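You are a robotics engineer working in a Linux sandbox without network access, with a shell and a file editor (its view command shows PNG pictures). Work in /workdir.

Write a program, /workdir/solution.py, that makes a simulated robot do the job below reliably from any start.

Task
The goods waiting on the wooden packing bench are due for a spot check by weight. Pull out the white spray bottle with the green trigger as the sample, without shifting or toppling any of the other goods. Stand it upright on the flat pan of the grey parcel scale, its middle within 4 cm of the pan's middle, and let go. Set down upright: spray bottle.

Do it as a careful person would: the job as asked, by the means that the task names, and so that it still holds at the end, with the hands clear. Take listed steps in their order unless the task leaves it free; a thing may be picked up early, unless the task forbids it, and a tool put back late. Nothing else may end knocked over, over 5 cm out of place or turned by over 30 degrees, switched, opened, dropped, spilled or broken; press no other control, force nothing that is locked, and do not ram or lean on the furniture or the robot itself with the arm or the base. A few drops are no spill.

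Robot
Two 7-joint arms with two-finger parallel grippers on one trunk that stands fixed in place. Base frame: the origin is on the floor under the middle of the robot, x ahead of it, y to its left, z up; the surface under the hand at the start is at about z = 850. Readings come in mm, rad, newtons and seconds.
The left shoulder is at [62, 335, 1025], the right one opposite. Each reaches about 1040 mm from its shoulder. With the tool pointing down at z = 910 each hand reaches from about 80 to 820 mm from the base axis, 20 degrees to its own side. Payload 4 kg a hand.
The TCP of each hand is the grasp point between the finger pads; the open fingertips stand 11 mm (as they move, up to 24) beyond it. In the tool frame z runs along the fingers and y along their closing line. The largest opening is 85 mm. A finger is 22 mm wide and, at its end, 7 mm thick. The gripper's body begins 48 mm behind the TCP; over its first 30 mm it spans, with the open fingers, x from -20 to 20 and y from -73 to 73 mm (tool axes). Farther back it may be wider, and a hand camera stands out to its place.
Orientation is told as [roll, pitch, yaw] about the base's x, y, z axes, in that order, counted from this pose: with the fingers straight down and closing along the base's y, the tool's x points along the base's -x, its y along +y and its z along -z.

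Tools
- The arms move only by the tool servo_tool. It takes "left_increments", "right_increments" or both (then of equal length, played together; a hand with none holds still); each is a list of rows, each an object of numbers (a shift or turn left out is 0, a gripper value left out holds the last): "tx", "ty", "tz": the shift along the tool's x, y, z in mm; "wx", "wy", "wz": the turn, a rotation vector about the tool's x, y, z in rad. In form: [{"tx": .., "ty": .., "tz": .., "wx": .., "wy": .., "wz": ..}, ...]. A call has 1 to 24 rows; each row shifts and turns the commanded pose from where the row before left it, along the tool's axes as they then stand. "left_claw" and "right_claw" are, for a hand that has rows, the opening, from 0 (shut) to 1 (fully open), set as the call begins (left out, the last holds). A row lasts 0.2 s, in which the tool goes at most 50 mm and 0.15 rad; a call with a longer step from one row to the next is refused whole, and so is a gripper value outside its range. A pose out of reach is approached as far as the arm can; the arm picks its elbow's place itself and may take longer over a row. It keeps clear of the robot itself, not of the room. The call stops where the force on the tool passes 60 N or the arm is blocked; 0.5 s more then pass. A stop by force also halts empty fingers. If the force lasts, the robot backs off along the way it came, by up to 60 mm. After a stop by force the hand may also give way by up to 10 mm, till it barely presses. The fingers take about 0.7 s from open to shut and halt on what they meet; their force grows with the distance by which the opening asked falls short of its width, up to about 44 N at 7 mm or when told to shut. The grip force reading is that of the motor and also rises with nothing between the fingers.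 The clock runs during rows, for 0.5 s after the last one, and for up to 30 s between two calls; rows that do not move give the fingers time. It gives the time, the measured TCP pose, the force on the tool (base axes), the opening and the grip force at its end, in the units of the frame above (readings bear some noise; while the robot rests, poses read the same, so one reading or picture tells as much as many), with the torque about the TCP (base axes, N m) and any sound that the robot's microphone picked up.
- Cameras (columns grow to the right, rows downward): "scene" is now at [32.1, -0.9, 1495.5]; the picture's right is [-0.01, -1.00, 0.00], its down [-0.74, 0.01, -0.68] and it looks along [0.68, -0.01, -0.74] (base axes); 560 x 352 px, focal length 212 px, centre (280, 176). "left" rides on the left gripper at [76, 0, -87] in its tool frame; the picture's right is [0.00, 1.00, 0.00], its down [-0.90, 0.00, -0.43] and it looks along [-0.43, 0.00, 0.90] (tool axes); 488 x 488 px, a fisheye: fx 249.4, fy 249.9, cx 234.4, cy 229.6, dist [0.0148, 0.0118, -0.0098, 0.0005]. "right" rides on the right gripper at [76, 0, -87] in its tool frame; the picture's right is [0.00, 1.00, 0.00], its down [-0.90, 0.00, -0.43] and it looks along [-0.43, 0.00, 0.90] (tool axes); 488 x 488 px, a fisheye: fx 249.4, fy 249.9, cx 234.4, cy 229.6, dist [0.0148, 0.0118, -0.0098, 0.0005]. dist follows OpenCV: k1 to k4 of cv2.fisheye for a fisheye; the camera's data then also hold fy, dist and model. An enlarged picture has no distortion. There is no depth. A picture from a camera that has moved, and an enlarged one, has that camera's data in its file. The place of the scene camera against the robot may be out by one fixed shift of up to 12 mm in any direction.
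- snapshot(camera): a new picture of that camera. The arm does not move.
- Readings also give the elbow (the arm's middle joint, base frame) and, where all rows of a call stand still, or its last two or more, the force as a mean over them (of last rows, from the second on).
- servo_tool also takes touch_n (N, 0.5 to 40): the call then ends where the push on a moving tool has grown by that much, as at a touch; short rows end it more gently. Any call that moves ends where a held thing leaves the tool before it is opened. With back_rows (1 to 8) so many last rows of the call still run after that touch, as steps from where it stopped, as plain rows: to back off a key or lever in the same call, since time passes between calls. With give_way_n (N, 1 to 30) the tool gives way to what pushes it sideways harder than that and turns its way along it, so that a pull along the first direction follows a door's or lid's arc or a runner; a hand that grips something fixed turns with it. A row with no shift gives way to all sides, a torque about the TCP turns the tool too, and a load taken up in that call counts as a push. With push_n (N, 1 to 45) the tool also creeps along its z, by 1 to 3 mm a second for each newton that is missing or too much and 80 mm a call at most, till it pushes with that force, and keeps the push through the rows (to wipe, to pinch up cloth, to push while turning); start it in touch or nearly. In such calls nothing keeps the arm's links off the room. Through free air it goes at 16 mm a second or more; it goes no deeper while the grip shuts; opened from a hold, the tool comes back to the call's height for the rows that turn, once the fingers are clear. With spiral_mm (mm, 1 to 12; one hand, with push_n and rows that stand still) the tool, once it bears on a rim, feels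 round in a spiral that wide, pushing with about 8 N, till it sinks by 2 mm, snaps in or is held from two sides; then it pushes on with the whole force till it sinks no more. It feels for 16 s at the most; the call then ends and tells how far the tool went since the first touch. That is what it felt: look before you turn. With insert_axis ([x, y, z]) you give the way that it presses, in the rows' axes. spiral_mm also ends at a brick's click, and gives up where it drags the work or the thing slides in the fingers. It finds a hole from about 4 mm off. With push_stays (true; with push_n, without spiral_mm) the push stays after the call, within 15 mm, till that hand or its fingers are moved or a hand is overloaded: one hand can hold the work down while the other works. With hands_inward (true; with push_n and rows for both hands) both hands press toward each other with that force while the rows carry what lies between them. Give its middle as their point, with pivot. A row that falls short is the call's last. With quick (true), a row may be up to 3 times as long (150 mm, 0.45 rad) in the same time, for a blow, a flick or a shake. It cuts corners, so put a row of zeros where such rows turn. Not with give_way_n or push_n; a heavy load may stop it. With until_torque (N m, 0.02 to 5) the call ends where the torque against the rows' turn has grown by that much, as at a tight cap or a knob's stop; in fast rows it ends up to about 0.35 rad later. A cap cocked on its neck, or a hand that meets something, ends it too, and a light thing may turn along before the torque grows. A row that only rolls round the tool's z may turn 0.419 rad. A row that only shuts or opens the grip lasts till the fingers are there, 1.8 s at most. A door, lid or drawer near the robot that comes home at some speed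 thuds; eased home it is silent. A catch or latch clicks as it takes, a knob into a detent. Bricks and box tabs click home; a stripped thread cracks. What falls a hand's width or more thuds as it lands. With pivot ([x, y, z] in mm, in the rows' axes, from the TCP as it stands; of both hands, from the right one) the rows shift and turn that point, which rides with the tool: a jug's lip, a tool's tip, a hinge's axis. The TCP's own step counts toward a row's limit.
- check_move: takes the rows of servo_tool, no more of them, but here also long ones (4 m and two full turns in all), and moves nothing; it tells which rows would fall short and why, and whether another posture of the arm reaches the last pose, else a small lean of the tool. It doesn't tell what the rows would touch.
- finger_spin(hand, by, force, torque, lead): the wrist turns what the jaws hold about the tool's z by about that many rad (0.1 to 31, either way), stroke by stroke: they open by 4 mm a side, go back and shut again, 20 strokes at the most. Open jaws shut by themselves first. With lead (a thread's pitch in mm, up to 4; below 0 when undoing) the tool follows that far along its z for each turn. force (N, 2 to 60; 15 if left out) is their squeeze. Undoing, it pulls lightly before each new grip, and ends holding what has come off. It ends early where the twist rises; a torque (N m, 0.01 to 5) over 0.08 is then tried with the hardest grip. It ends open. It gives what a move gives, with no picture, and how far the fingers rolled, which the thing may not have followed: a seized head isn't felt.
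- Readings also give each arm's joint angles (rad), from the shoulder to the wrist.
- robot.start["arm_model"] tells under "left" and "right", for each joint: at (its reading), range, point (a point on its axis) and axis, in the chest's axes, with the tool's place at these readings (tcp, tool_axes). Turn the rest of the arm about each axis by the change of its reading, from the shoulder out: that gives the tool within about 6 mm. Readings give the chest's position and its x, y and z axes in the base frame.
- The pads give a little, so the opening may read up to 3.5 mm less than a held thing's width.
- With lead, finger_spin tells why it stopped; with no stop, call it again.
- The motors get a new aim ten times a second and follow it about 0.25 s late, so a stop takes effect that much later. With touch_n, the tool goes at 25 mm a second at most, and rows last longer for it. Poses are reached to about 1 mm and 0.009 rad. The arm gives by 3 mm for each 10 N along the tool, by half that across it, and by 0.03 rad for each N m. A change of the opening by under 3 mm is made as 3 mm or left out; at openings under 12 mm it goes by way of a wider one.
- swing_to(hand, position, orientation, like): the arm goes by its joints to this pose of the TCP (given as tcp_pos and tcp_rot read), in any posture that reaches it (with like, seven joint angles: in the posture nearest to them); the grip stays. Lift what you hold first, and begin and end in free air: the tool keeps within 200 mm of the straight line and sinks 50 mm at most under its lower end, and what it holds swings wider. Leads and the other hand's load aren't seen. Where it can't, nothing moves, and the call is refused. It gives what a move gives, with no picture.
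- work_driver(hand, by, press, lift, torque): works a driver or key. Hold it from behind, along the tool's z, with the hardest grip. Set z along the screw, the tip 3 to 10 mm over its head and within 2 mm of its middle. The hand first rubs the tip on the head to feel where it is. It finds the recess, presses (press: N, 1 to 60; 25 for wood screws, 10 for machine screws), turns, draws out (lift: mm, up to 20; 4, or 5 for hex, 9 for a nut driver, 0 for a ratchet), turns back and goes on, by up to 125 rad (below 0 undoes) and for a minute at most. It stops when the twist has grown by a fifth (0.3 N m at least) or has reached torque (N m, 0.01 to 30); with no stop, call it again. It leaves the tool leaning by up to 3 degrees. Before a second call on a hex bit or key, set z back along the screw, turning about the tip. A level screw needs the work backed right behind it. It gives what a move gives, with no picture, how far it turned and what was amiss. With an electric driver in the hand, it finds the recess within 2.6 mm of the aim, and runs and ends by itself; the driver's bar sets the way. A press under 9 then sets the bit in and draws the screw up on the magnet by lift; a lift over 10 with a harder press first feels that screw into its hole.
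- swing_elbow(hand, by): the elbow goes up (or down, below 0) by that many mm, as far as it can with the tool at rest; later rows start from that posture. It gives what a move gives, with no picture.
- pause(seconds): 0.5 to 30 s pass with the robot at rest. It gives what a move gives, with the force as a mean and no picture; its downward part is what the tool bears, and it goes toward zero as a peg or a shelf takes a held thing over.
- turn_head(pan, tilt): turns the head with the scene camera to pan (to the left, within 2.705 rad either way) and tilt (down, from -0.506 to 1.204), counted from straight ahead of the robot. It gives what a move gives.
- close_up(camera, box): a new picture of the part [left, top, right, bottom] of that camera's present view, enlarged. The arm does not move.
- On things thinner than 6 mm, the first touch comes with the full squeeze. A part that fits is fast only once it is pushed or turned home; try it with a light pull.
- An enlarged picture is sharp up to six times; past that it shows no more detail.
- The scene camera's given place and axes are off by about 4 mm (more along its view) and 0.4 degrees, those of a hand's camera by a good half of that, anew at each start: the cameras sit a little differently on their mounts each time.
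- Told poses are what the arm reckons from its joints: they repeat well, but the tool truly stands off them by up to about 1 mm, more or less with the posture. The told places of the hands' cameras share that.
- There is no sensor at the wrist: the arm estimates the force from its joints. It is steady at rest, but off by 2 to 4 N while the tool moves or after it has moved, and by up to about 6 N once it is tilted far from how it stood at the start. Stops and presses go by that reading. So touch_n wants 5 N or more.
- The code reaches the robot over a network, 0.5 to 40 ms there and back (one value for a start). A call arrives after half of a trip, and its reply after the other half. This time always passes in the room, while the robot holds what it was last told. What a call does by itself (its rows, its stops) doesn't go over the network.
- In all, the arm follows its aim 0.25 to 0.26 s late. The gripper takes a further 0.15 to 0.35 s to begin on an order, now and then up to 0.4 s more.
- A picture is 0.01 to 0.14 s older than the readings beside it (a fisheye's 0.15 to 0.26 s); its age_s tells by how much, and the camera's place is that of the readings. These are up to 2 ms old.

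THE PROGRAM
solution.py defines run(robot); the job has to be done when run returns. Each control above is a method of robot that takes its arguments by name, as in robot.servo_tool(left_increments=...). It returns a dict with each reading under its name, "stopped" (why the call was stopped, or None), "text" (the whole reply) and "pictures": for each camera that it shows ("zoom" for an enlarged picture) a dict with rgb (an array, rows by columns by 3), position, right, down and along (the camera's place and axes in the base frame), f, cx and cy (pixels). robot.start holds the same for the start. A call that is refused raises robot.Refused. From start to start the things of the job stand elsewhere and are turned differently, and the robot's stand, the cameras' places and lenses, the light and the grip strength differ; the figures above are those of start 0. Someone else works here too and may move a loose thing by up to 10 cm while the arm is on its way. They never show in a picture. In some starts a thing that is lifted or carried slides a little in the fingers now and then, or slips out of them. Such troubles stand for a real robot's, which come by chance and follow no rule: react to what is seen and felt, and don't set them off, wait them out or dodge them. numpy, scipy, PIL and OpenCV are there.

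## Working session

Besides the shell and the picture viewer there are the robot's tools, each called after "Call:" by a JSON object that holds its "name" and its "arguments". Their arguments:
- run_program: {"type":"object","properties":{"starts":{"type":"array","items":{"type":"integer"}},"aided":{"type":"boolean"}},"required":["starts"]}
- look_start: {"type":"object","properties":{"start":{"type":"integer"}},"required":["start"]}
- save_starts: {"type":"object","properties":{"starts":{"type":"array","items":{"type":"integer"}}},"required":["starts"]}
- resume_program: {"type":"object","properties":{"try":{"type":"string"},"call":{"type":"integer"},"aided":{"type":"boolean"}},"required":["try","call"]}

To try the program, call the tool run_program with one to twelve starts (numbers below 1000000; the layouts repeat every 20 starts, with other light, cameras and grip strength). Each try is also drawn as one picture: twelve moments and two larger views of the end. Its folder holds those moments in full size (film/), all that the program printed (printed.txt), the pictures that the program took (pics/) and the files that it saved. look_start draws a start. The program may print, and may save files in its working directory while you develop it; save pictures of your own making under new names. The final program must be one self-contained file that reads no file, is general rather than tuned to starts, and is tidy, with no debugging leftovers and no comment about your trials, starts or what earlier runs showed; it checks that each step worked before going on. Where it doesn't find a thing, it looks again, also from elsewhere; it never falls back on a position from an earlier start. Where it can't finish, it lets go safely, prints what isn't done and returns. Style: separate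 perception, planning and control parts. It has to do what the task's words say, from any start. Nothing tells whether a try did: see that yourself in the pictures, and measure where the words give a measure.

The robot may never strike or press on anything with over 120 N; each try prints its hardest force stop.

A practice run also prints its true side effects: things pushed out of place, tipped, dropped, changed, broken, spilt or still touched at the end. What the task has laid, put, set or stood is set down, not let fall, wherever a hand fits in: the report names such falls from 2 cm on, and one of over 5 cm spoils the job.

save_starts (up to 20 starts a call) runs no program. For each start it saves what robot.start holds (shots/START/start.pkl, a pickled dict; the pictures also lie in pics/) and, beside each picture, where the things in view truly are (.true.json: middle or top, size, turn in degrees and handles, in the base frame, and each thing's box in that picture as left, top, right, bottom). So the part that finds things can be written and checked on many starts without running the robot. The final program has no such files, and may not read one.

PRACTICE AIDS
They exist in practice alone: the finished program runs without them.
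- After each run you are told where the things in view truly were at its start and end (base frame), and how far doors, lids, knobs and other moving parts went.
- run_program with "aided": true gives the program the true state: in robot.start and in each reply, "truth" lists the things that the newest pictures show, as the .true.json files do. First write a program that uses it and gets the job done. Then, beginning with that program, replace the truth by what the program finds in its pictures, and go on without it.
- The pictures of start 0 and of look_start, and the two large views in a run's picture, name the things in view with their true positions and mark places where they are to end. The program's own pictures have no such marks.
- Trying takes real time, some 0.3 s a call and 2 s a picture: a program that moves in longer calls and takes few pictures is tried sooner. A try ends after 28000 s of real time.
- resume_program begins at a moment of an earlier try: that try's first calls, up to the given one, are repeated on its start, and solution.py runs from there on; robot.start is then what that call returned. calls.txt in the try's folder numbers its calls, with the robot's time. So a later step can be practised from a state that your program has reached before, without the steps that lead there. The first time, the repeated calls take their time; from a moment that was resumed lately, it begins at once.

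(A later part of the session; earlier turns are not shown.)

View /workdir/view/left0.png

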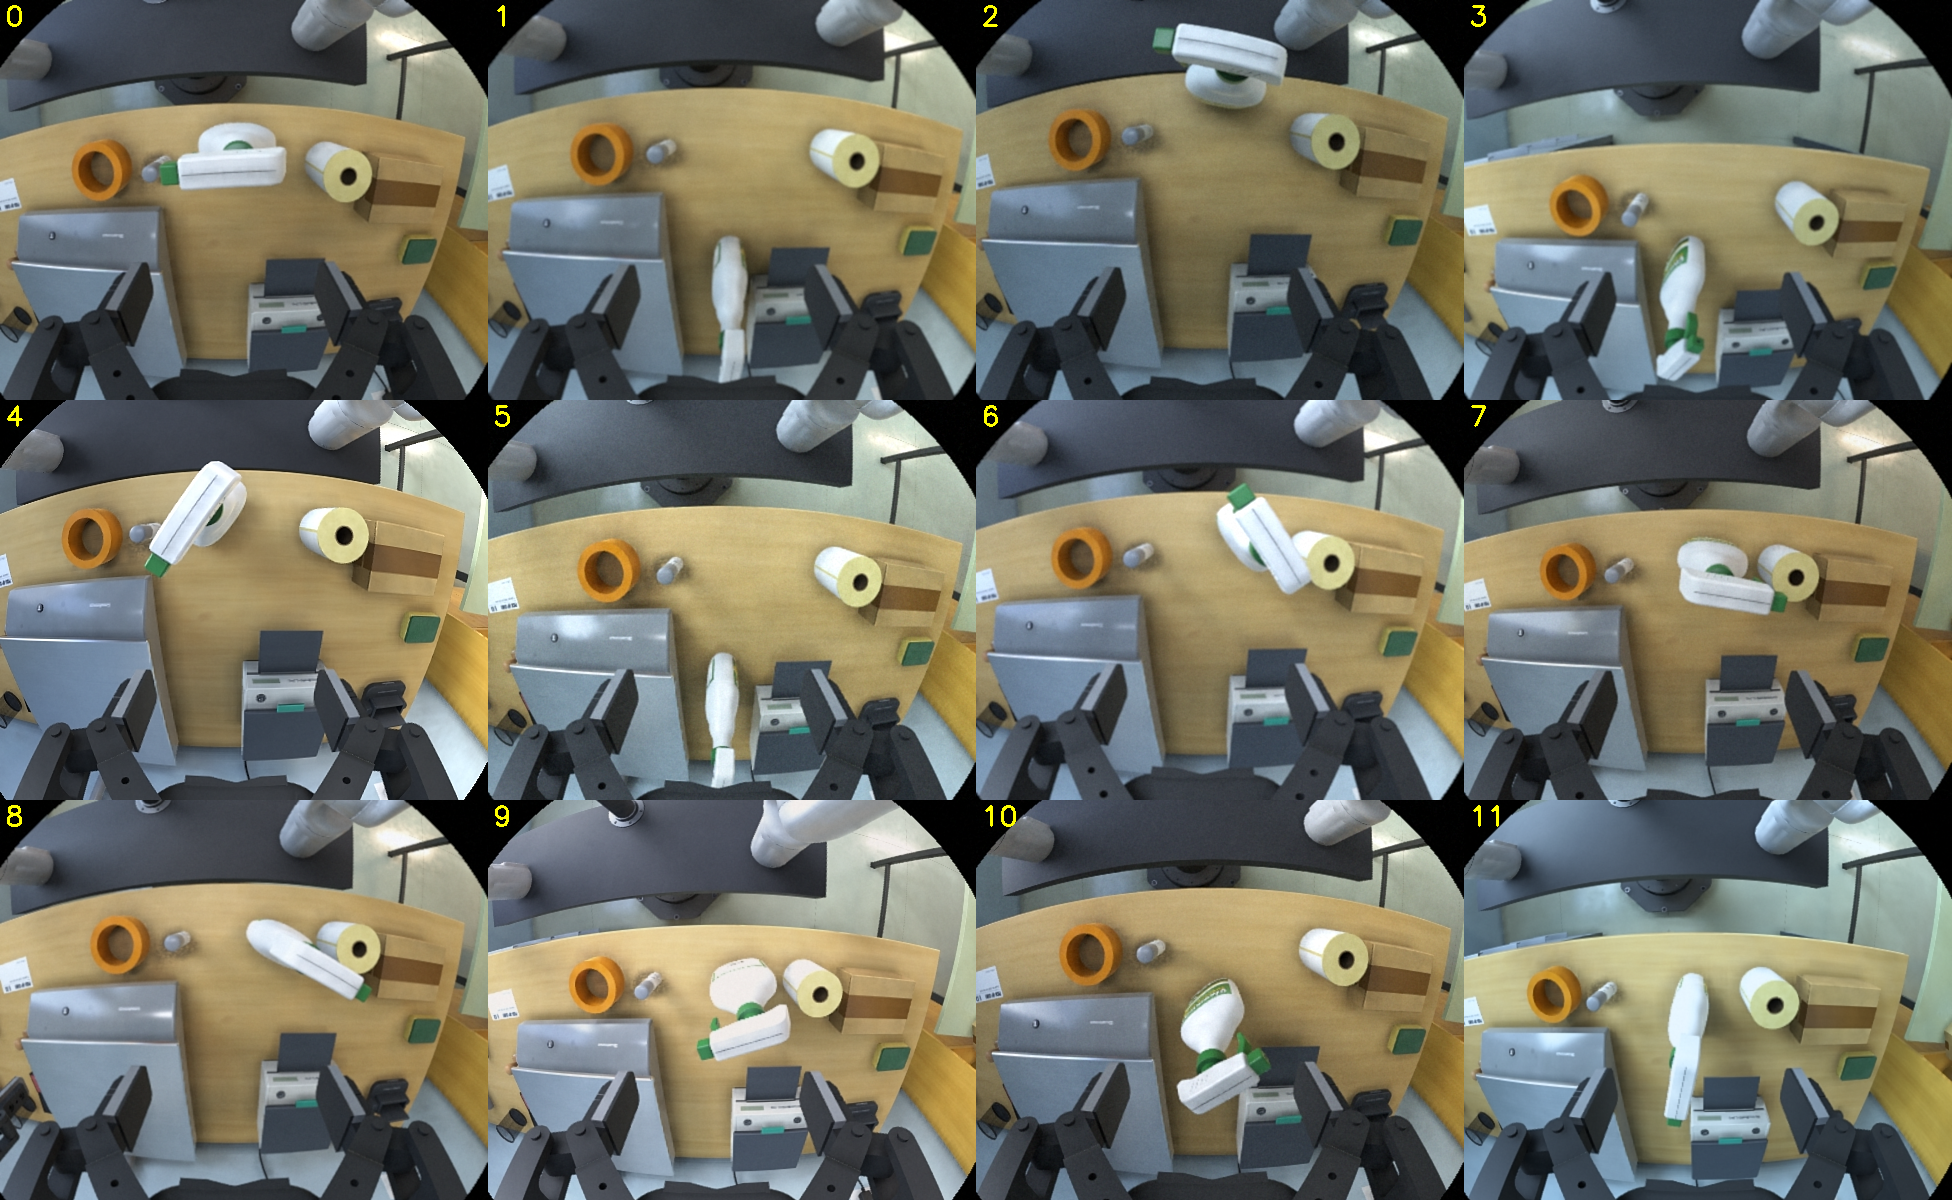

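```bash
mkdir -p /workdir/dev; cd /workdir; cat > dev/base.py <<'EOF'
import math, pickle
import numpy as np
import cv2
from scipy.spatial.transform import Rotation as Rot

R0=np.diag([-1.,1,-1])
def pose(r,h):
    return np.array(r[h+'_tcp_pos'],float), Rot.from_euler('xyz',r[h+'_tcp_rot']).as_matrix()@R0
def rpy(R): return Rot.from_matrix(R@R0).as_euler('xyz').tolist()
def tool_R(az,tilt,flip=False):
    z=np.array([math.sin(tilt)*math.cos(az),math.sin(tilt)*math.sin(az),-math.cos(tilt)])
    x=np.array([math.cos(tilt)*math.cos(az),math.cos(tilt)*math.sin(az),math.sin(tilt)])
    if flip: x=-x
    return np.column_stack([x,np.cross(z,x),z])
def rows(p0,Ra,p1,Rb,step=40,turn=0.13):
    rv=Rot.from_matrix(Ra.T@Rb).as_rotvec()
    n=max(1,math.ceil(np.linalg.norm(p1-p0)/step),math.ceil(np.linalg.norm(rv)/turn))
    out=[]
    for i in range(n):
        R=Ra@Rot.from_rotvec(rv*i/n).as_matrix()
        t=R.T@(p1-p0)/n; w=rv/n
        out.append(dict(zip(['tx','ty','tz','wx','wy','wz'],map(float,[*t,*w]))))
    return out
class B:
    def __init__(s,robot): s.robot=robot; s.r=robot.start
    def go(s,h,p,R,step=40,**k):
        p0,Ra=pose(s.r,h)
        rs=rows(p0,Ra,np.array(p,float),Ra if R is None else R,step)
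        for i in range(0,len(rs),24):
            s.r=s.robot.servo_tool(**{h+'_increments':rs[i:i+24]},**k)
        print('go',h,np.round(p),s.r[h+'_tcp_pos'],s.r['stopped'],s.r[h+'_joint angles'],s.r[h+'_ft_force'],s.r[h+'_ft_torque'],s.r[h+'_opening'],s.r['t'])
        return s.r
def project(c,P):
    d=np.atleast_2d(P)-c['position']
    x,y,z=d@c['right'],d@c['down'],d@c['along']
    if c.get('model')=='fisheye':
        r=np.hypot(x,y)+1e-9; th=np.arctan2(r,z); k=c['dist']
        td=th*(1+k[0]*th**2+k[1]*th**4+k[2]*th**6+k[3]*th**8)
        return np.stack([c['cx']+c['f']*td*x/r,c['cy']+c['fy']*td*y/r],-1)
    return np.stack([c['cx']+c['f']*x/z,c['cy']+c.get('fy',c['f'])*y/z],-1)
EOF
cat dev/base.py > solution.py; cat >> solution.py <<'EOF'
def run(robot):
    b=B(robot); keep={}
    print(robot.start.keys()); 
    T={t['name']:t for t in robot.start['truth']} if isinstance(robot.start['truth'],list) else robot.start['truth']
    print(T)
    c=np.array(T['spray bottle']['centre'])
    def zoom(cam,name,P,half):
        r=robot.snapshot(camera=cam); pic=r['pictures'][cam]; keep[name]=pic
        u,v=project(pic,P)[0]
        r=robot.close_up(camera=cam,box=[int(max(0,u-half)),int(max(0,v-half)),int(u+half),int(v+half)])
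        print(r['text']); keep[name+'_z']=r['pictures']['zoom']
        print({k:(v if k!='rgb' else v.shape) for k,v in r['pictures']['zoom'].items()})
    b.go('left',[380,330,1280],None)
    print(b.r['text'],b.r['pictures'].keys())
    zoom('scene','s',c,70)
    p,R=pose(b.r,'right')
    b.go('right',[c[0],-200,1200],None)
    rs=rows(*pose(b.r,'right'),np.array([c[0],-100,1130.]),tool_R(math.pi/2,math.radians(105),True),400,1)
    print(robot.check_move(right_increments=rs)['text'])
    b.go('right',[c[0],-120,1160.],tool_R(math.pi/2,math.radians(65),True))
    zoom('right','side',c+[0,0,50],110)
    zoom('right','side2',c+[0,0,90],70)
    b.go('right',[c[0],-120,1080.],tool_R(math.pi/2,math.radians(75),True))
    zoom('right','side3',c+[0,0,0],150)
    zoom('right','side4',c+[0,0,90],70)
    b.go('right',[c[0],-200,1160.],tool_R(math.pi/2,math.radians(65),True))
    b.go('left',[c[0]+76,c[1],1220],R0)
    zoom('left','top',c+[0,0,120],90)
    b.go('left',[c[0]-120,c[1],1150],R0)
    zoom('left','back',c+[0,0,60],90)
    pickle.dump(keep,open('keep.pkl','wb'))
EOF
```

```text
(no output)
```

Call:
{"name": "run_program", "arguments": {"starts": [14], "aided": true}}

```text
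start 14: the program ran to its end; ended at 15 s after 22 calls; force stops 0; side effects: none; picture: runs/002_start14/film.png
truly, at the start (base frame, mm): spray bottle middle [425.0, 66.0, 985.0], turned 172.0 degrees; parcel scale pan top [675.0, -200.0, 955.0], turned -90.0 degrees; spray bottle trigger middle [462.0, 61.0, 1075.0], turned to -0.0 degrees (shut 0.0, open 20.0); parcel scale tare button middle [456.0, -260.0, 914.0], slid to -0.0 (shut 0.0, open 2.0); glue stick middle [340.0, -10.0, 898.0], turned -90.0 degrees; label roll middle [340.0, 280.0, 902.0], turned -90.0 degrees; packing tape roll middle [340.0, -130.0, 874.0], turned -90.0 degrees; print key middle [622.0, 175.0, 951.0], slid to -0.0 (shut 0.0, open 2.0); pick-up card middle [380.0, -470.0, 850.0], turned -86.0 degrees; rubber stamp middle [540.0, -450.0, 889.0], turned -82.0 degrees; printer power key middle [622.0, 285.0, 951.0], slid to -0.0 (shut 0.0, open 2.0); parcel scale middle [655.0, -200.0, 1060.0], turned -90.0 degrees
truly, at the end (base frame, mm): spray bottle middle [425.0, 66.0, 985.0], turned 172.0 degrees; parcel scale pan top [675.0, -200.0, 955.0], turned -90.0 degrees; spray bottle trigger middle [462.0, 61.0, 1075.0], turned to -0.0 degrees (shut 0.0, open 20.0); parcel scale tare button middle [456.0, -260.0, 914.0], slid to -0.0 (shut 0.0, open 2.0); glue stick middle [340.0, -10.0, 898.0], turned -90.0 degrees; packing tape roll middle [340.0, -130.0, 874.0], turned -90.0 degrees; label roll middle [340.0, 280.0, 902.0], turned -90.0 degrees; parcel scale middle [655.0, -200.0, 1060.0], turned -90.0 degrees; print key middle [622.0, 175.0, 951.0], slid to -0.0 (shut 0.0, open 2.0); rubber stamp middle [540.0, -450.0, 889.0], turned -82.0 degrees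; pick-up card middle [380.0, -470.0, 850.0], turned -86.0 degrees
truly, parts that move: spray bottle trigger turns from 0 (shut) to 20 (open) degrees: -0 at the start, -0 to -0 on the way, -0 at the end; parcel scale tare button slides from 0 (shut) to 2 (open) mm: -0 at the start, -0 to -0 on the way, -0 at the end; print key slides from 0 (shut) to 2 (open) mm: -0 at the start, -0 to -0 on the way, -0 at the end; printer power key slides from 0 (shut) to 2 (open) mm: -0 at the start, -0 to -0 on the way, -0 at the end; printer lid turns from 0 (shut) to 100 (open) degrees: -0 at the start, -0 to -0 on the way, -0 at the end
f its own
{'position': array([ 425. , -230.5, 1128.1]), 'right': array([-1.    , -0.0035, -0.0069]), 'down': array([-0.0069, -0.0165,  0.9998]), 'along': array([-0.0036,  0.9999,  0.0165]), 'f': 412.0, 'cx': 244.8, 'cy': 428.8, 'age_s': 0.193, 'rgb': (488, 488, 3)}
3.15 times; it has an f, cx and cy of its own
{'position': array([ 424.9, -230.4, 1128.2]), 'right': array([-1.    , -0.0033, -0.0071]), 'down': array([-0.007 , -0.0156,  0.9999]), 'along': array([-0.0034,  0.9999,  0.0156]), 'f': 784.7, 'cx': 249.0, 'cy': 415.7, 'age_s': 0.199, 'rgb': (488, 488, 3)}
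go right [ 425. -120. 1080.] [425.4, -123.1, 1125.2] stopped in row 3 (right hand): the arm was blocked (upper arm on something outside); the commanded pose is now the measured one [2.834, -1.819, 0.105, 1.941, 1.286, 1.798, 3.063] [-1.8, 1.5, -2.4] [0.17, 0.2, -0.24] 85.3 8.5
0.96 times; it has an f, cx and cy of its own
{'position': array([ 423.6, -230.5, 1084.7]), 'right': array([-0.9998,  0.012 , -0.0149]), 'down': array([-0.0159, -0.0866,  0.9961]), 'along': array([0.0106, 0.9962, 0.0868]), 'f': 239.2, 'cx': 237.6, 'cy': 406.1, 'age_s': 0.194, 'rgb': (488, 488, 3)}
3.22 times; it has an f, cx and cy of its own
{'position': array([ 423.6, -230.6, 1084.7]), 'right': array([-0.9998,  0.0119, -0.0148]), 'down': array([-0.0158, -0.0865,  0.9961]), 'along': array([0.0106, 0.9962, 0.0867]), 'f': 802.5, 'cx': 237.9, 'cy': 353.4, 'age_s': 0.177, 'rgb': (488, 488, 3)}
go right [ 425. -200. 1160.] [425.2, -200.3, 1159.3] None [2.765, -1.686, -0.014, 1.756, 1.159, 1.993, 3.06] [-0.9, 0.8, -2.7] [0.26, 0.34, -0.17] 85.3 9.7
go left [ 501.   66. 1220.] [490.9, 85.5, 1222.9] None [0.508, 0.536, -0.012, 0.552, 0.003, 2.047, 2.625] [0.5, 2.2, -0.1] [-0.31, 0.0, 0.16] 85.3 12.8
1.99 times; it has an f, cx and cy of its own
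{'position': array([ 414.3,   85.6, 1309.2]), 'right': array([-0.0012,  1.    , -0.0064]), 'down': array([0.9003, 0.0039, 0.4354]), 'along': array([ 0.4354, -0.0052, -0.9003]), 'f': 496.5, 'cx': 311.7, 'cy': 506.8, 'age_s': 0.221, 'rgb': (488, 488, 3)}
go left [ 305.   66. 1150.] [305.1, 66.7, 1150.0] None [0.695, 0.113, -0.141, 1.405, 0.014, 1.623, 2.306] [2.3, 1.0, 0.5] [-0.08, 0.28, 0.03] 85.3 14.7
2.15 times; it has an f, cx and cy of its own
{'position': array([ 229. ,   66.5, 1237. ]), 'right': array([-0.0016,  1.    , -0.0026]), 'down': array([0.9026, 0.0026, 0.4306]), 'along': array([ 0.4306, -0.0017, -0.9026]), 'f': 536.6, 'cx': 245.0, 'cy': 6.5, 'age_s': 0.232, 'rgb': (488, 488, 3)}
```

```bash
cd /workdir; ls runs/ runs/002_start14 runs/002_start14/*/; cat runs/002_start14/calls.txt | cut -c1-200; grep -v "^{'pos" runs/002_start14/printed.txt | cut -c1-400 | head -60
```

```text
runs/:
002_start14

runs/002_start14:
calls.txt
film
film.png
keep.pkl
pics
printed.txt
solution.py

runs/002_start14/film/:
00_0s.png
01_0s.png
02_3s.png
03_3s.png
04_3s.png
05_9s.png
06_9s.png
07_15s.png
08_15s.png
09_15s.png
10_15s.png
11_15s.png

runs/002_start14/pics/:
000_left.json
000_left.png
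000_right.json
000_right.png
000_scene.json
000_scene.png
002_scene.json
002_scene.png
003_zoom.json
003_zoom.png
007_right.json
007_right.png
008_zoom.json
008_zoom.png
009_right.json
009_right.png
010_zoom.json
010_zoom.png
013_right.json
013_right.png
014_zoom.json
014_zoom.png
015_right.json
015_right.png
016_zoom.json
016_zoom.png
019_left.json
019_left.png
020_zoom.json
020_zoom.png
023_left.json
023_left.png
024_zoom.json
024_zoom.png
1 2.6 s servo_tool
2 2.6 s snapshot
3 2.6 s close_up
4 3.8 s servo_tool
5 3.8 s check_move
6 7.4 s servo_tool
7 7.4 s snapshot
8 7.4 s close_up
9 7.4 s snapshot
10 7.5 s close_up
11 8.5 s servo_tool
12 8.5 s snapshot
13 8.6 s close_up
14 8.6 s snapshot
15 8.6 s close_up
16 9.7 s servo_tool
17 12.8 s servo_tool
18 12.8 s snapshot
19 12.8 s close_up
20 14.7 s servo_tool
21 14.8 s snapshot
22 14.8 s close_up
dict_keys(['stopped', 'text', 't', 'left_tcp_pos', 'left_tcp_rot', 'left_ft_force', 'left_ft_torque', 'left_opening', 'left_finger_force', 'left_joint angles', 'left_elbow', 'right_tcp_pos', 'right_tcp_rot', 'right_ft_force', 'right_ft_torque', 'right_opening', 'right_finger_force', 'right_joint angles', 'right_elbow', 'chest position', 'chest axes', 'head pan, tilt', 'truth', 'pictures', 'arm_mod
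{'spray bottle': {'name': 'spray bottle', 'centre': [425.0, 66.0, 985.0], 'size': [111.0, 58.0, 270.0], 'yaw': 172.0, 'tilt': 0, 'foot_top_z': [850.0, 1120.0]}, 'parcel scale pan': {'name': 'parcel scale pan', 'top': [675.0, -200.0, 955.0], 'size': [356.0, 330.0], 'yaw': -90.0}, 'spray bottle trigger': {'name': 'spray bottle trigger', 'centre': [462.0, 61.0, 1075.0], 'handles': [[469.0, 60.0, 1070
go left [ 380  330 1280] [379.4, 330.0, 1279.6] None [-0.419, 0.122, -0.518, 0.981, 0.068, 2.053, 3.06] [1.0, -0.1, 0.1] [0.06, -0.01, 0.05] 85.3 2.6
t: 2.6
left_tcp_pos: [379.4, 330.0, 1279.6]
left_tcp_rot: [-0.002, 0.0, 0.016]
left_ft_force: [1.0, -0.1, 0.1]
left_ft_torque: [0.06, -0.01, 0.05]
left_opening: 85.3
left_finger_force: 0.0
left_joint angles: [-0.419, 0.122, -0.518, 0.981, 0.068, 2.053, 3.06]
left_elbow: [102.0, 354.9, 1442.8]
right_tcp_pos: [374.6, -267.3, 1199.9]
right_tcp_rot: [0.002, 0.0, -0.002]
right_ft_force: [0.0, 0.2, -0.4]
right_ft_torque: [-0.01, 0.02, 0.03]
right_opening: 85.3
right_finger_force: 0.2
right_joint angles: [2.206, -0.539, 1.171, 1.361, 0.534, 1.953, 2.264]
right_elbow: [193.0, -493.9, 1389.1]
left joints allow a turn about the tool's z of: [0.0, -6.109]
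chest position: [-0.0, 0.0, 1024.7]
chest axes: [[1.0, 0.0, 0.0], [0.0, 1.0, 0.0], [0.0, 0.0, 1.0]]
head pan, tilt: [-0.265, 0.789] dict_keys([])
2.51 times; it has an f, cx and cy of its own
go right [ 425. -200. 1200.] [425.1, -199.6, 1199.5] None [2.601, -0.522, 1.52, 1.171, 0.562, 1.943, 2.274] [-0.1, -1.2, 0.4] [0.29, -0.07, 0.04] 85.3 3.8
right hand would fall short: row 3 (row 3: joint 2, 7 at its end (1 is at the shoulder); short by 10.0 mm and 0.175 rad; another posture of the arm reaches the last pose)
go right [ 425. -120. 1160.] [425.4, -120.7, 1160.5] None [2.775, -1.672, 0.213, 1.831, 1.218, 1.745, 3.068] [-2.5, -0.7, -1.7] [0.19, 0.1, -0.49] 85.3 7.4
1.65 times; it has an f, cx and cy of its own
3.15 times; it has an f, cx and cy of its own
go right [ 425. -120. 1080.] [425.4, -123.1, 1125.2] stopped in row 3 (right hand): the arm was blocked (upper arm on something outside); the commanded pose is now the measured one [2.834, -1.819, 0.105, 1.941, 1.286, 1.798, 3.063] [-1.8, 1.5, -2.4] [0.17, 0.2, -0.24] 85.3 8.5
0.96 times; it has an f, cx and cy of its own
3.22 times; it has an f, cx and cy of its own
go right [ 425. -200. 1160.] [425.2, -200.3, 1159.3] None [2.765, -1.686, -0.014, 1.756, 1.159, 1.993, 3.06] [-0.9, 0.8, -2.7] [0.26, 0.34, -0.17] 85.3 9.7
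go left [ 501.   66. 1220.] [490.9, 85.5, 1222.9] None [0.508, 0.536, -0.012, 0.552, 0.003, 2.047, 2.625] [0.5, 2.2, -0.1] [-0.31, 0.0, 0.16] 85.3 12.8
1.99 times; it has an f, cx and cy of its own
go left [ 305.   66. 1150.] [305.1, 66.7, 1150.0] None [0.695, 0.113, -0.141, 1.405, 0.014, 1.623, 2.306] [2.3, 1.0, 0.5] [-0.08, 0.28, 0.03] 85.3 14.7
2.15 times; it has an f, cx and cy of its own
```

View /workdir/runs/002_start14/film.png

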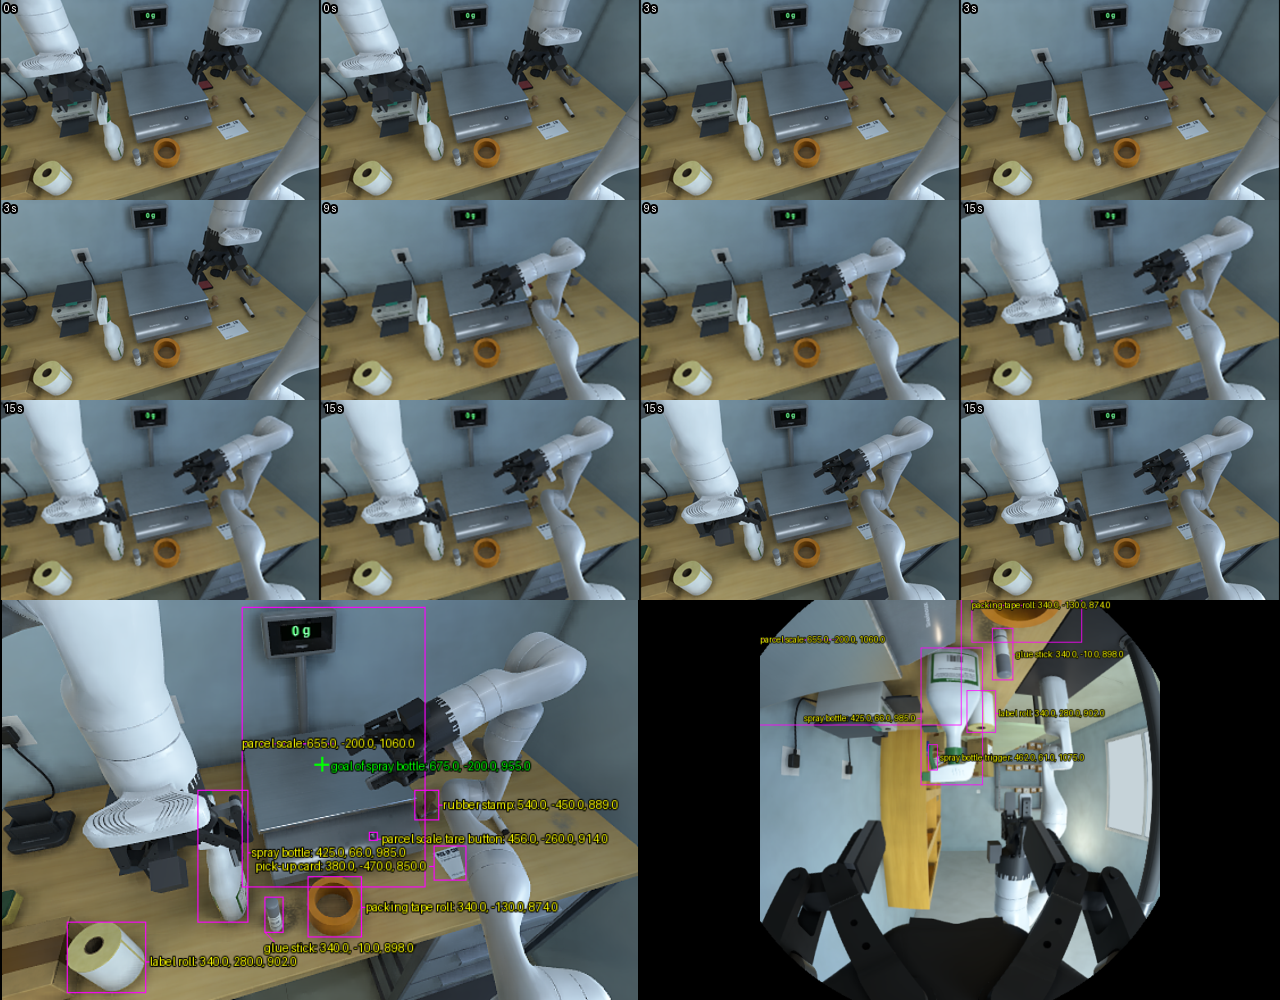

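```bash
cd /workdir; python3 -c "
import pickle,numpy as np,cv2
k=pickle.load(open('runs/002_start14/keep.pkl','rb'))
def g(n,f=True):
    im=k[n]['rgb']; im=cv2.resize(im,(int(im.shape[1]*600/im.shape[0]),600))
    im=im[::-1,::-1] if f else im
    o=np.zeros((600,620,3),np.uint8); o[:,:min(620,im.shape[1])]=im[:,:620]; return o
cv2.imwrite('view/a.png',np.vstack([np.hstack([g('side3_z'),g('side4_z'),g('side2_z')]),np.hstack([g('top_z',0),g('back_z',0),g('s_z',0)])])[...,::-1])
"
```

```text
(no output)
```

View /workdir/view/a.png

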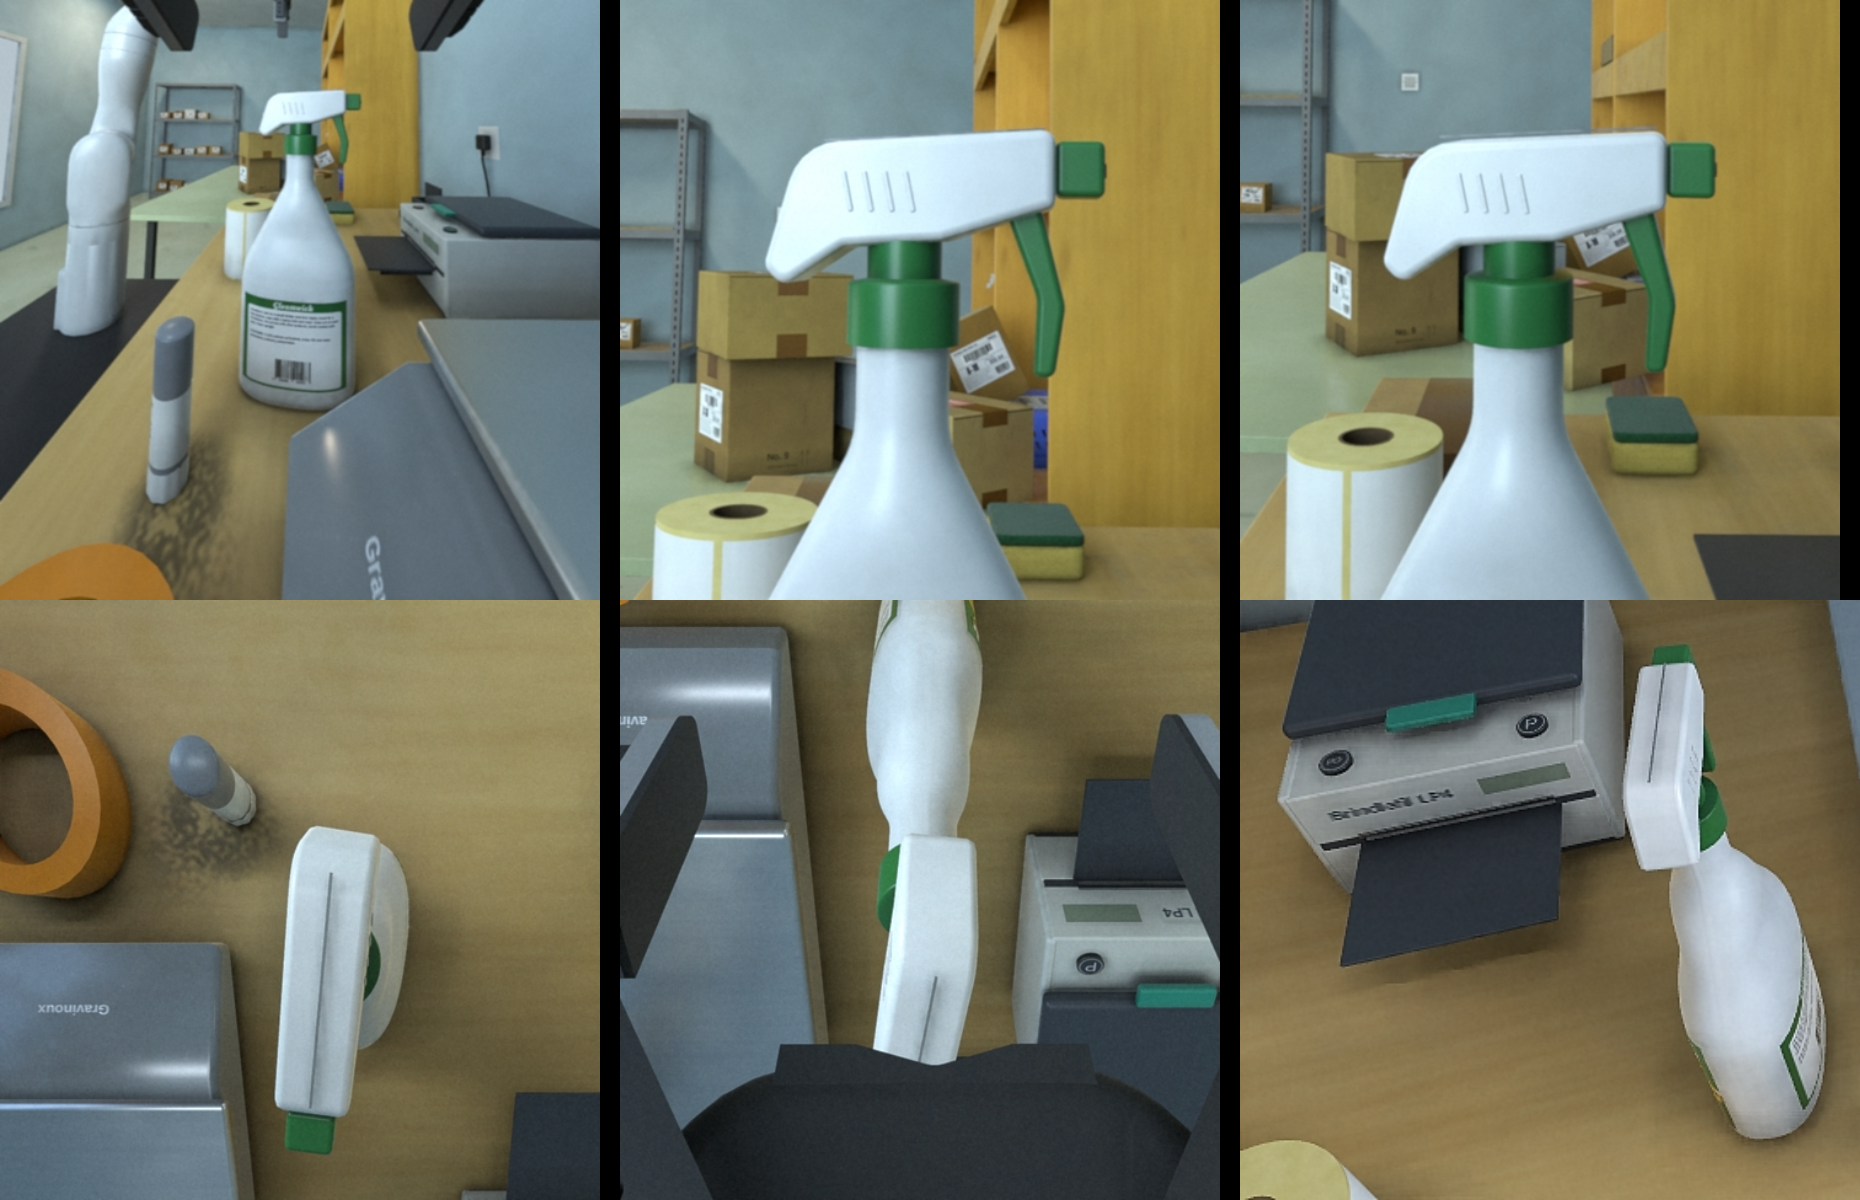

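```bash
cd /workdir; cat > dev/rect.py <<'EOF'
import sys; sys.path.insert(0,'dev')
from base import *
k=pickle.load(open('runs/002_start14/keep.pkl','rb'))
c=np.array([425,66,850.]); a=math.radians(172-180); ex=np.array([math.cos(a),math.sin(a),0]); ey=np.array([-ex[1],ex[0],0]); ez=np.array([0,0,1.])
def rect(pic,o,e1,e2,r1,r2,s=5):
    u=np.arange(r1[0],r1[1],1/s); v=np.arange(r2[1],r2[0],-1/s)
    U,V=np.meshgrid(u,v); P=o+U[...,None]*e1+V[...,None]*e2
    uv=project(pic,P.reshape(-1,3)).reshape(*U.shape,2).astype(np.float32)-0.5
    im=cv2.remap(pic['rgb'],uv[...,0],uv[...,1],cv2.INTER_CUBIC)
    ov=im.copy()
    for x in range(r1[0],r1[1],10):
        cv2.line(ov,(int((x-r1[0])*s),0),(int((x-r1[0])*s),im.shape[0]),(255,0,0),1); cv2.putText(im,str(x),(int((x-r1[0])*s),12),0,.4,(255,255,0));cv2.putText(ov,str(x),(int((x-r1[0])*s),12),0,.4,(255,255,0))
    for y in range(r2[0],r2[1],10):
        cv2.line(ov,(0,int((r2[1]-y)*s)),(im.shape[1],int((r2[1]-y)*s)),(255,0,0),1); cv2.putText(im,str(y),(0,int((r2[1]-y)*s)),0,.4,(255,255,0));cv2.putText(ov,str(y),(0,int((r2[1]-y)*s)),0,.4,(255,255,0))
    return cv2.addWeighted(im,.65,ov,.35,0)
A=rect(k['side4_z'],c,ex,ez,(-70,70),(120,290),6)
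Bb=rect(k['side3_z'],c,ex,ez,(-70,70),(-20,290),3.29)
C=rect(k['top_z'],c+[0,0,268],ey,ex,(-40,40),(-80,90),6)
h=min(A.shape[0],Bb.shape[0],C.shape[0])
cv2.imwrite('view/a.png',np.hstack([A[:h],Bb[:h],C[:h]])[...,::-1])
EOF
python3 dev/rect.py
```

```text
(no output)
```

View /workdir/view/a.png

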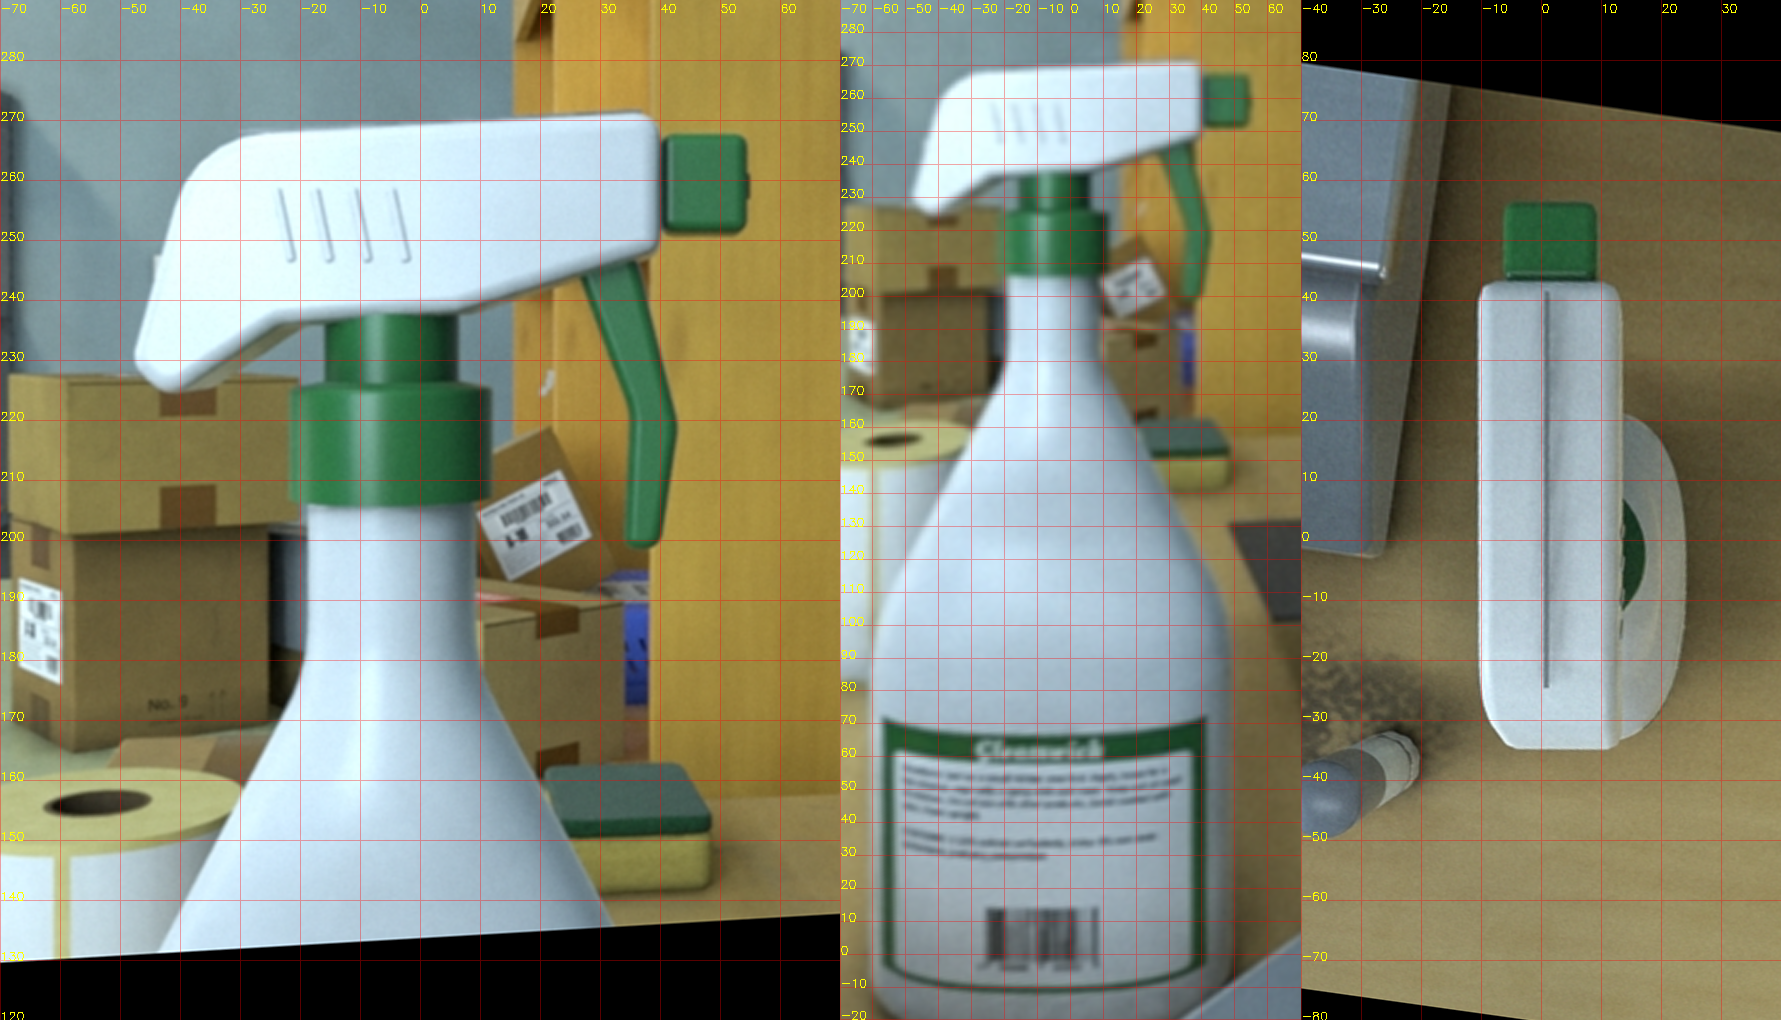

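```bash
cd /workdir; cat > dev/kin.py <<'EOF'
class Arm:
    """Kinematics of one arm, for whole batches of postures."""

    def __init__(self, start, hand):
        model = start["arm_model"][hand]
        axes, origin = np.array(start["chest axes"]), np.array(start["chest position"])
        self.hand = hand
        self.zero = np.array(model["at"])
        self.low, self.high = np.array(model["range"]).T
        self.points = np.array(model["point"]) @ axes + origin
        self.axes = np.array(model["axis"]) @ axes
        self.axes /= np.linalg.norm(self.axes, axis=1, keepdims=True)
        self.tcp = np.array(model["tcp"]) @ axes + origin
        self.tool = Rot.from_matrix((np.array(model["tool_axes"]) @ axes).T).as_matrix()
        self.skew = np.array([np.cross(np.eye(3), a) for a in self.axes])

    def forward(self, q):
        """TCP, tool axes, joint points and joint axes for postures q (n x 7)."""
        R, t = np.tile(np.eye(3), (len(q), 1, 1)), np.zeros((len(q), 3))
        points, axes = [], []
        for j, K in enumerate(self.skew):
            points.append(R @ self.points[j] + t)
            axes.append(R @ self.axes[j])
            a = (q[:, j] - self.zero[j])[:, None, None]
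            R = R @ (np.eye(3) + np.sin(a) * K + (1 - np.cos(a)) * (K @ K))
            t = points[-1] - R @ self.points[j]
        return R @ self.tcp + t, R @ self.tool, np.stack(points, 1), np.stack(axes, 1)

    def solve(self, q, p, R, rounds, damp=4.0):
        """Least joint motion from q to the poses (p, R); also gives what is left of the error."""
        for i in range(rounds + 1):
            tcp, tool, points, axes = self.forward(q)
            turn = Rot.from_matrix(R @ tool.transpose(0, 2, 1)).as_rotvec()
            error = np.hstack([p - tcp, 300 * turn])
            size = np.linalg.norm(error, axis=1)
            if i == rounds:
                return q, size
            error *= np.minimum(1, 120 / (size + 1e-9))[:, None]
            J = np.concatenate([np.cross(axes, tcp[:, None] - points), 300 * axes], 2)
            A = J.transpose(0, 2, 1) @ J + damp ** 2 * np.eye(6)
            step = (J @ np.linalg.solve(A, error[..., None]))[..., 0]
            step *= np.minimum(1, 0.5 / (np.abs(step).max(1) + 1e-9))[:, None]
            q = np.clip(q + step, self.low, self.high)
EOF
cat > dev/t1.py <<'EOF'
exec(open('dev/base.py').read()); exec(open('dev/kin.py').read())
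np.set_printoptions(precision=3,suppress=True,linewidth=200)
d=pickle.load(open('shots/14/start.pkl','rb'))
for s in range(20):
    e=pickle.load(open(f'shots/{s}/start.pkl','rb')); print(s,e['left_joint angles'],e['right_joint angles'])
def sim(h,q,p1,R1,real):
    A=Arm(d,h); q=np.array([q]); p0,Ra,_,_=A.forward(q); p0=p0[0];Ra=Ra[0]
    rv=Rot.from_matrix(Ra.T@R1).as_rotvec()
    for t in np.linspace(0,1,30):
        q,e=A.solve(q,(p0+(p1-p0)*t)[None],(Ra@Rot.from_rotvec(rv*t).as_matrix())[None],3)
    print(q[0],e,'real',np.array(real),A.forward(np.array([real]))[0])
sim('right',d['right_joint angles'],np.array([425,-200,1200]),R0,[2.601,-0.522,1.52,1.171,0.562,1.943,2.274])
sim('left',d['left_joint angles'],np.array([380,330,1280]),R0,[-0.419, 0.122, -0.518, 0.981, 0.068, 2.053, 3.06])
sim('left',[0.508, 0.536, -0.012, 0.552, 0.003, 2.047, 2.625],np.array([305,66,1150]),R0,[0.695, 0.113, -0.141, 1.405, 0.014, 1.623, 2.306])
sim('right',[2.834, -1.819, 0.105, 1.941, 1.286, 1.798, 3.063],np.array([425,-200,1160]),tool_R(math.pi/2,math.radians(65),True),[2.765, -1.686, -0.014, 1.756, 1.159, 1.993, 3.06])
print(Arm(d,'right').forward(np.array([[2.834, -1.819, 0.105, 1.941, 1.286, 1.798, 3.063]]))[2])
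EOF
python3 dev/t1.py
```

```text
0 [0.449, 0.045, -0.094, 1.319, 0.003, 1.777, 2.601] [0.536, 0.042, 0.002, 1.325, -0.002, 1.777, 2.608]
1 [0.63, 0.209, -0.059, 1.126, 0.012, 1.805, 2.457] [0.531, 0.035, 0.002, 1.33, 0.0, 1.777, 2.613]
2 [0.546, 0.072, -0.016, 1.292, 0.0, 1.778, 2.581] [0.574, 0.126, -0.037, 1.23, 0.005, 1.785, 2.532]
3 [0.459, -0.028, -0.014, 1.395, 0.0, 1.777, 2.669] [0.579, 0.136, -0.042, 1.216, 0.005, 1.787, 2.522]
4 [0.593, 0.119, -0.007, 1.237, 0.002, 1.785, 2.541] [0.545, 0.059, -0.005, 1.306, 0.002, 1.777, 2.592]
5 [0.487, 0.031, -0.042, 1.333, 0.0, 1.777, 2.615] [0.625, 0.187, -0.04, 1.159, 0.009, 1.798, 2.482]
6 [0.572, 0.18, -0.096, 1.168, 0.017, 1.798, 2.478] [0.515, 0.082, -0.061, 1.281, 0.005, 1.78, 2.567]
7 [0.457, 0.028, -0.045, 1.218, 0.002, 1.894, 2.634] [0.578, 0.138, -0.047, 1.216, 0.007, 1.789, 2.52]
8 [0.452, 0.021, -0.045, 1.232, 0.002, 1.89, 2.642] [0.721, 0.271, 0.002, 1.044, -0.003, 1.826, 2.419]
9 [1.442, -0.147, 0.833, 1.339, 0.113, 1.901, 2.566] [0.55, 0.147, -0.091, 1.206, 0.012, 1.785, 2.496]
10 [0.646, 0.215, -0.042, 1.121, 0.01, 1.806, 2.456] [0.635, -0.014, 0.141, 1.381, 0.002, 1.775, 2.648]
11 [0.522, 0.058, -0.017, 1.239, 0.002, 1.845, 2.602] [0.532, 0.115, -0.061, 1.155, 0.007, 1.869, 2.552]
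12 [0.552, -0.026, 0.07, 1.391, 0.0, 1.775, 2.662] [0.534, 0.12, -0.065, 1.162, 0.009, 1.861, 2.546]
13 [0.496, 0.084, -0.065, 1.159, 0.007, 1.897, 2.585] [0.564, 0.082, -0.007, 1.279, 0.0, 1.78, 2.571]
14 [0.63, 0.199, -0.045, 1.14, 0.009, 1.803, 2.47] [2.206, -0.539, 1.171, 1.361, 0.534, 1.953, 2.264]
15 [0.693, -0.01, 0.195, 1.375, 0.002, 1.775, 2.646] [0.623, 0.183, -0.023, 1.084, 0.003, 1.874, 2.498]
16 [0.485, 0.023, -0.035, 1.344, 0.0, 1.775, 2.623] [0.667, 0.227, -0.026, 1.107, 0.005, 1.81, 2.45]
17 [0.494, 0.0, -0.005, 1.367, 0.0, 1.775, 2.644] [0.621, 0.176, -0.035, 1.168, 0.007, 1.796, 2.489]
18 [0.579, 0.099, -0.005, 1.26, 0.0, 1.782, 2.557] [0.527, 0.03, 0.002, 1.335, 0.0, 1.777, 2.616]
19 [0.531, 0.159, -0.108, 1.098, 0.017, 1.887, 2.51] [0.557, 0.075, -0.005, 1.288, 0.0, 1.778, 2.578]
[ 2.604 -0.552  1.463  1.173  0.599  1.962  2.238] [0.] real [ 2.601 -0.522  1.52   1.171  0.562  1.943  2.274] [[ 425.141 -200.005 1199.671]]
[ 0.143  0.095  0.179  0.993 -0.02   2.042  3.054] [34.409] real [-0.419  0.122 -0.518  0.981  0.068  2.053  3.06 ] [[ 378.801  330.602 1279.584]]
[ 0.723  0.114 -0.112  1.405  0.013  1.624  2.308] [0.] real [ 0.695  0.113 -0.141  1.405  0.014  1.623  2.306] [[ 305.001   66.498 1150.482]]
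[ 2.767 -1.683 -0.017  1.756  1.16   1.995  3.054] [1.803] real [ 2.765 -1.686 -0.014  1.756  1.159  1.993  3.06 ] [[ 425.542 -200.169 1158.78 ]]
[[[  59.934 -330.012  896.3  ]
  [  61.539 -324.898 1024.7  ]
  [ 257.854 -380.571  972.935]
  [ 450.41  -448.43   921.938]
  [ 430.453 -427.392 1128.404]
  [ 420.916 -413.559 1233.023]
  [ 423.581 -256.713 1174.299]]]
```

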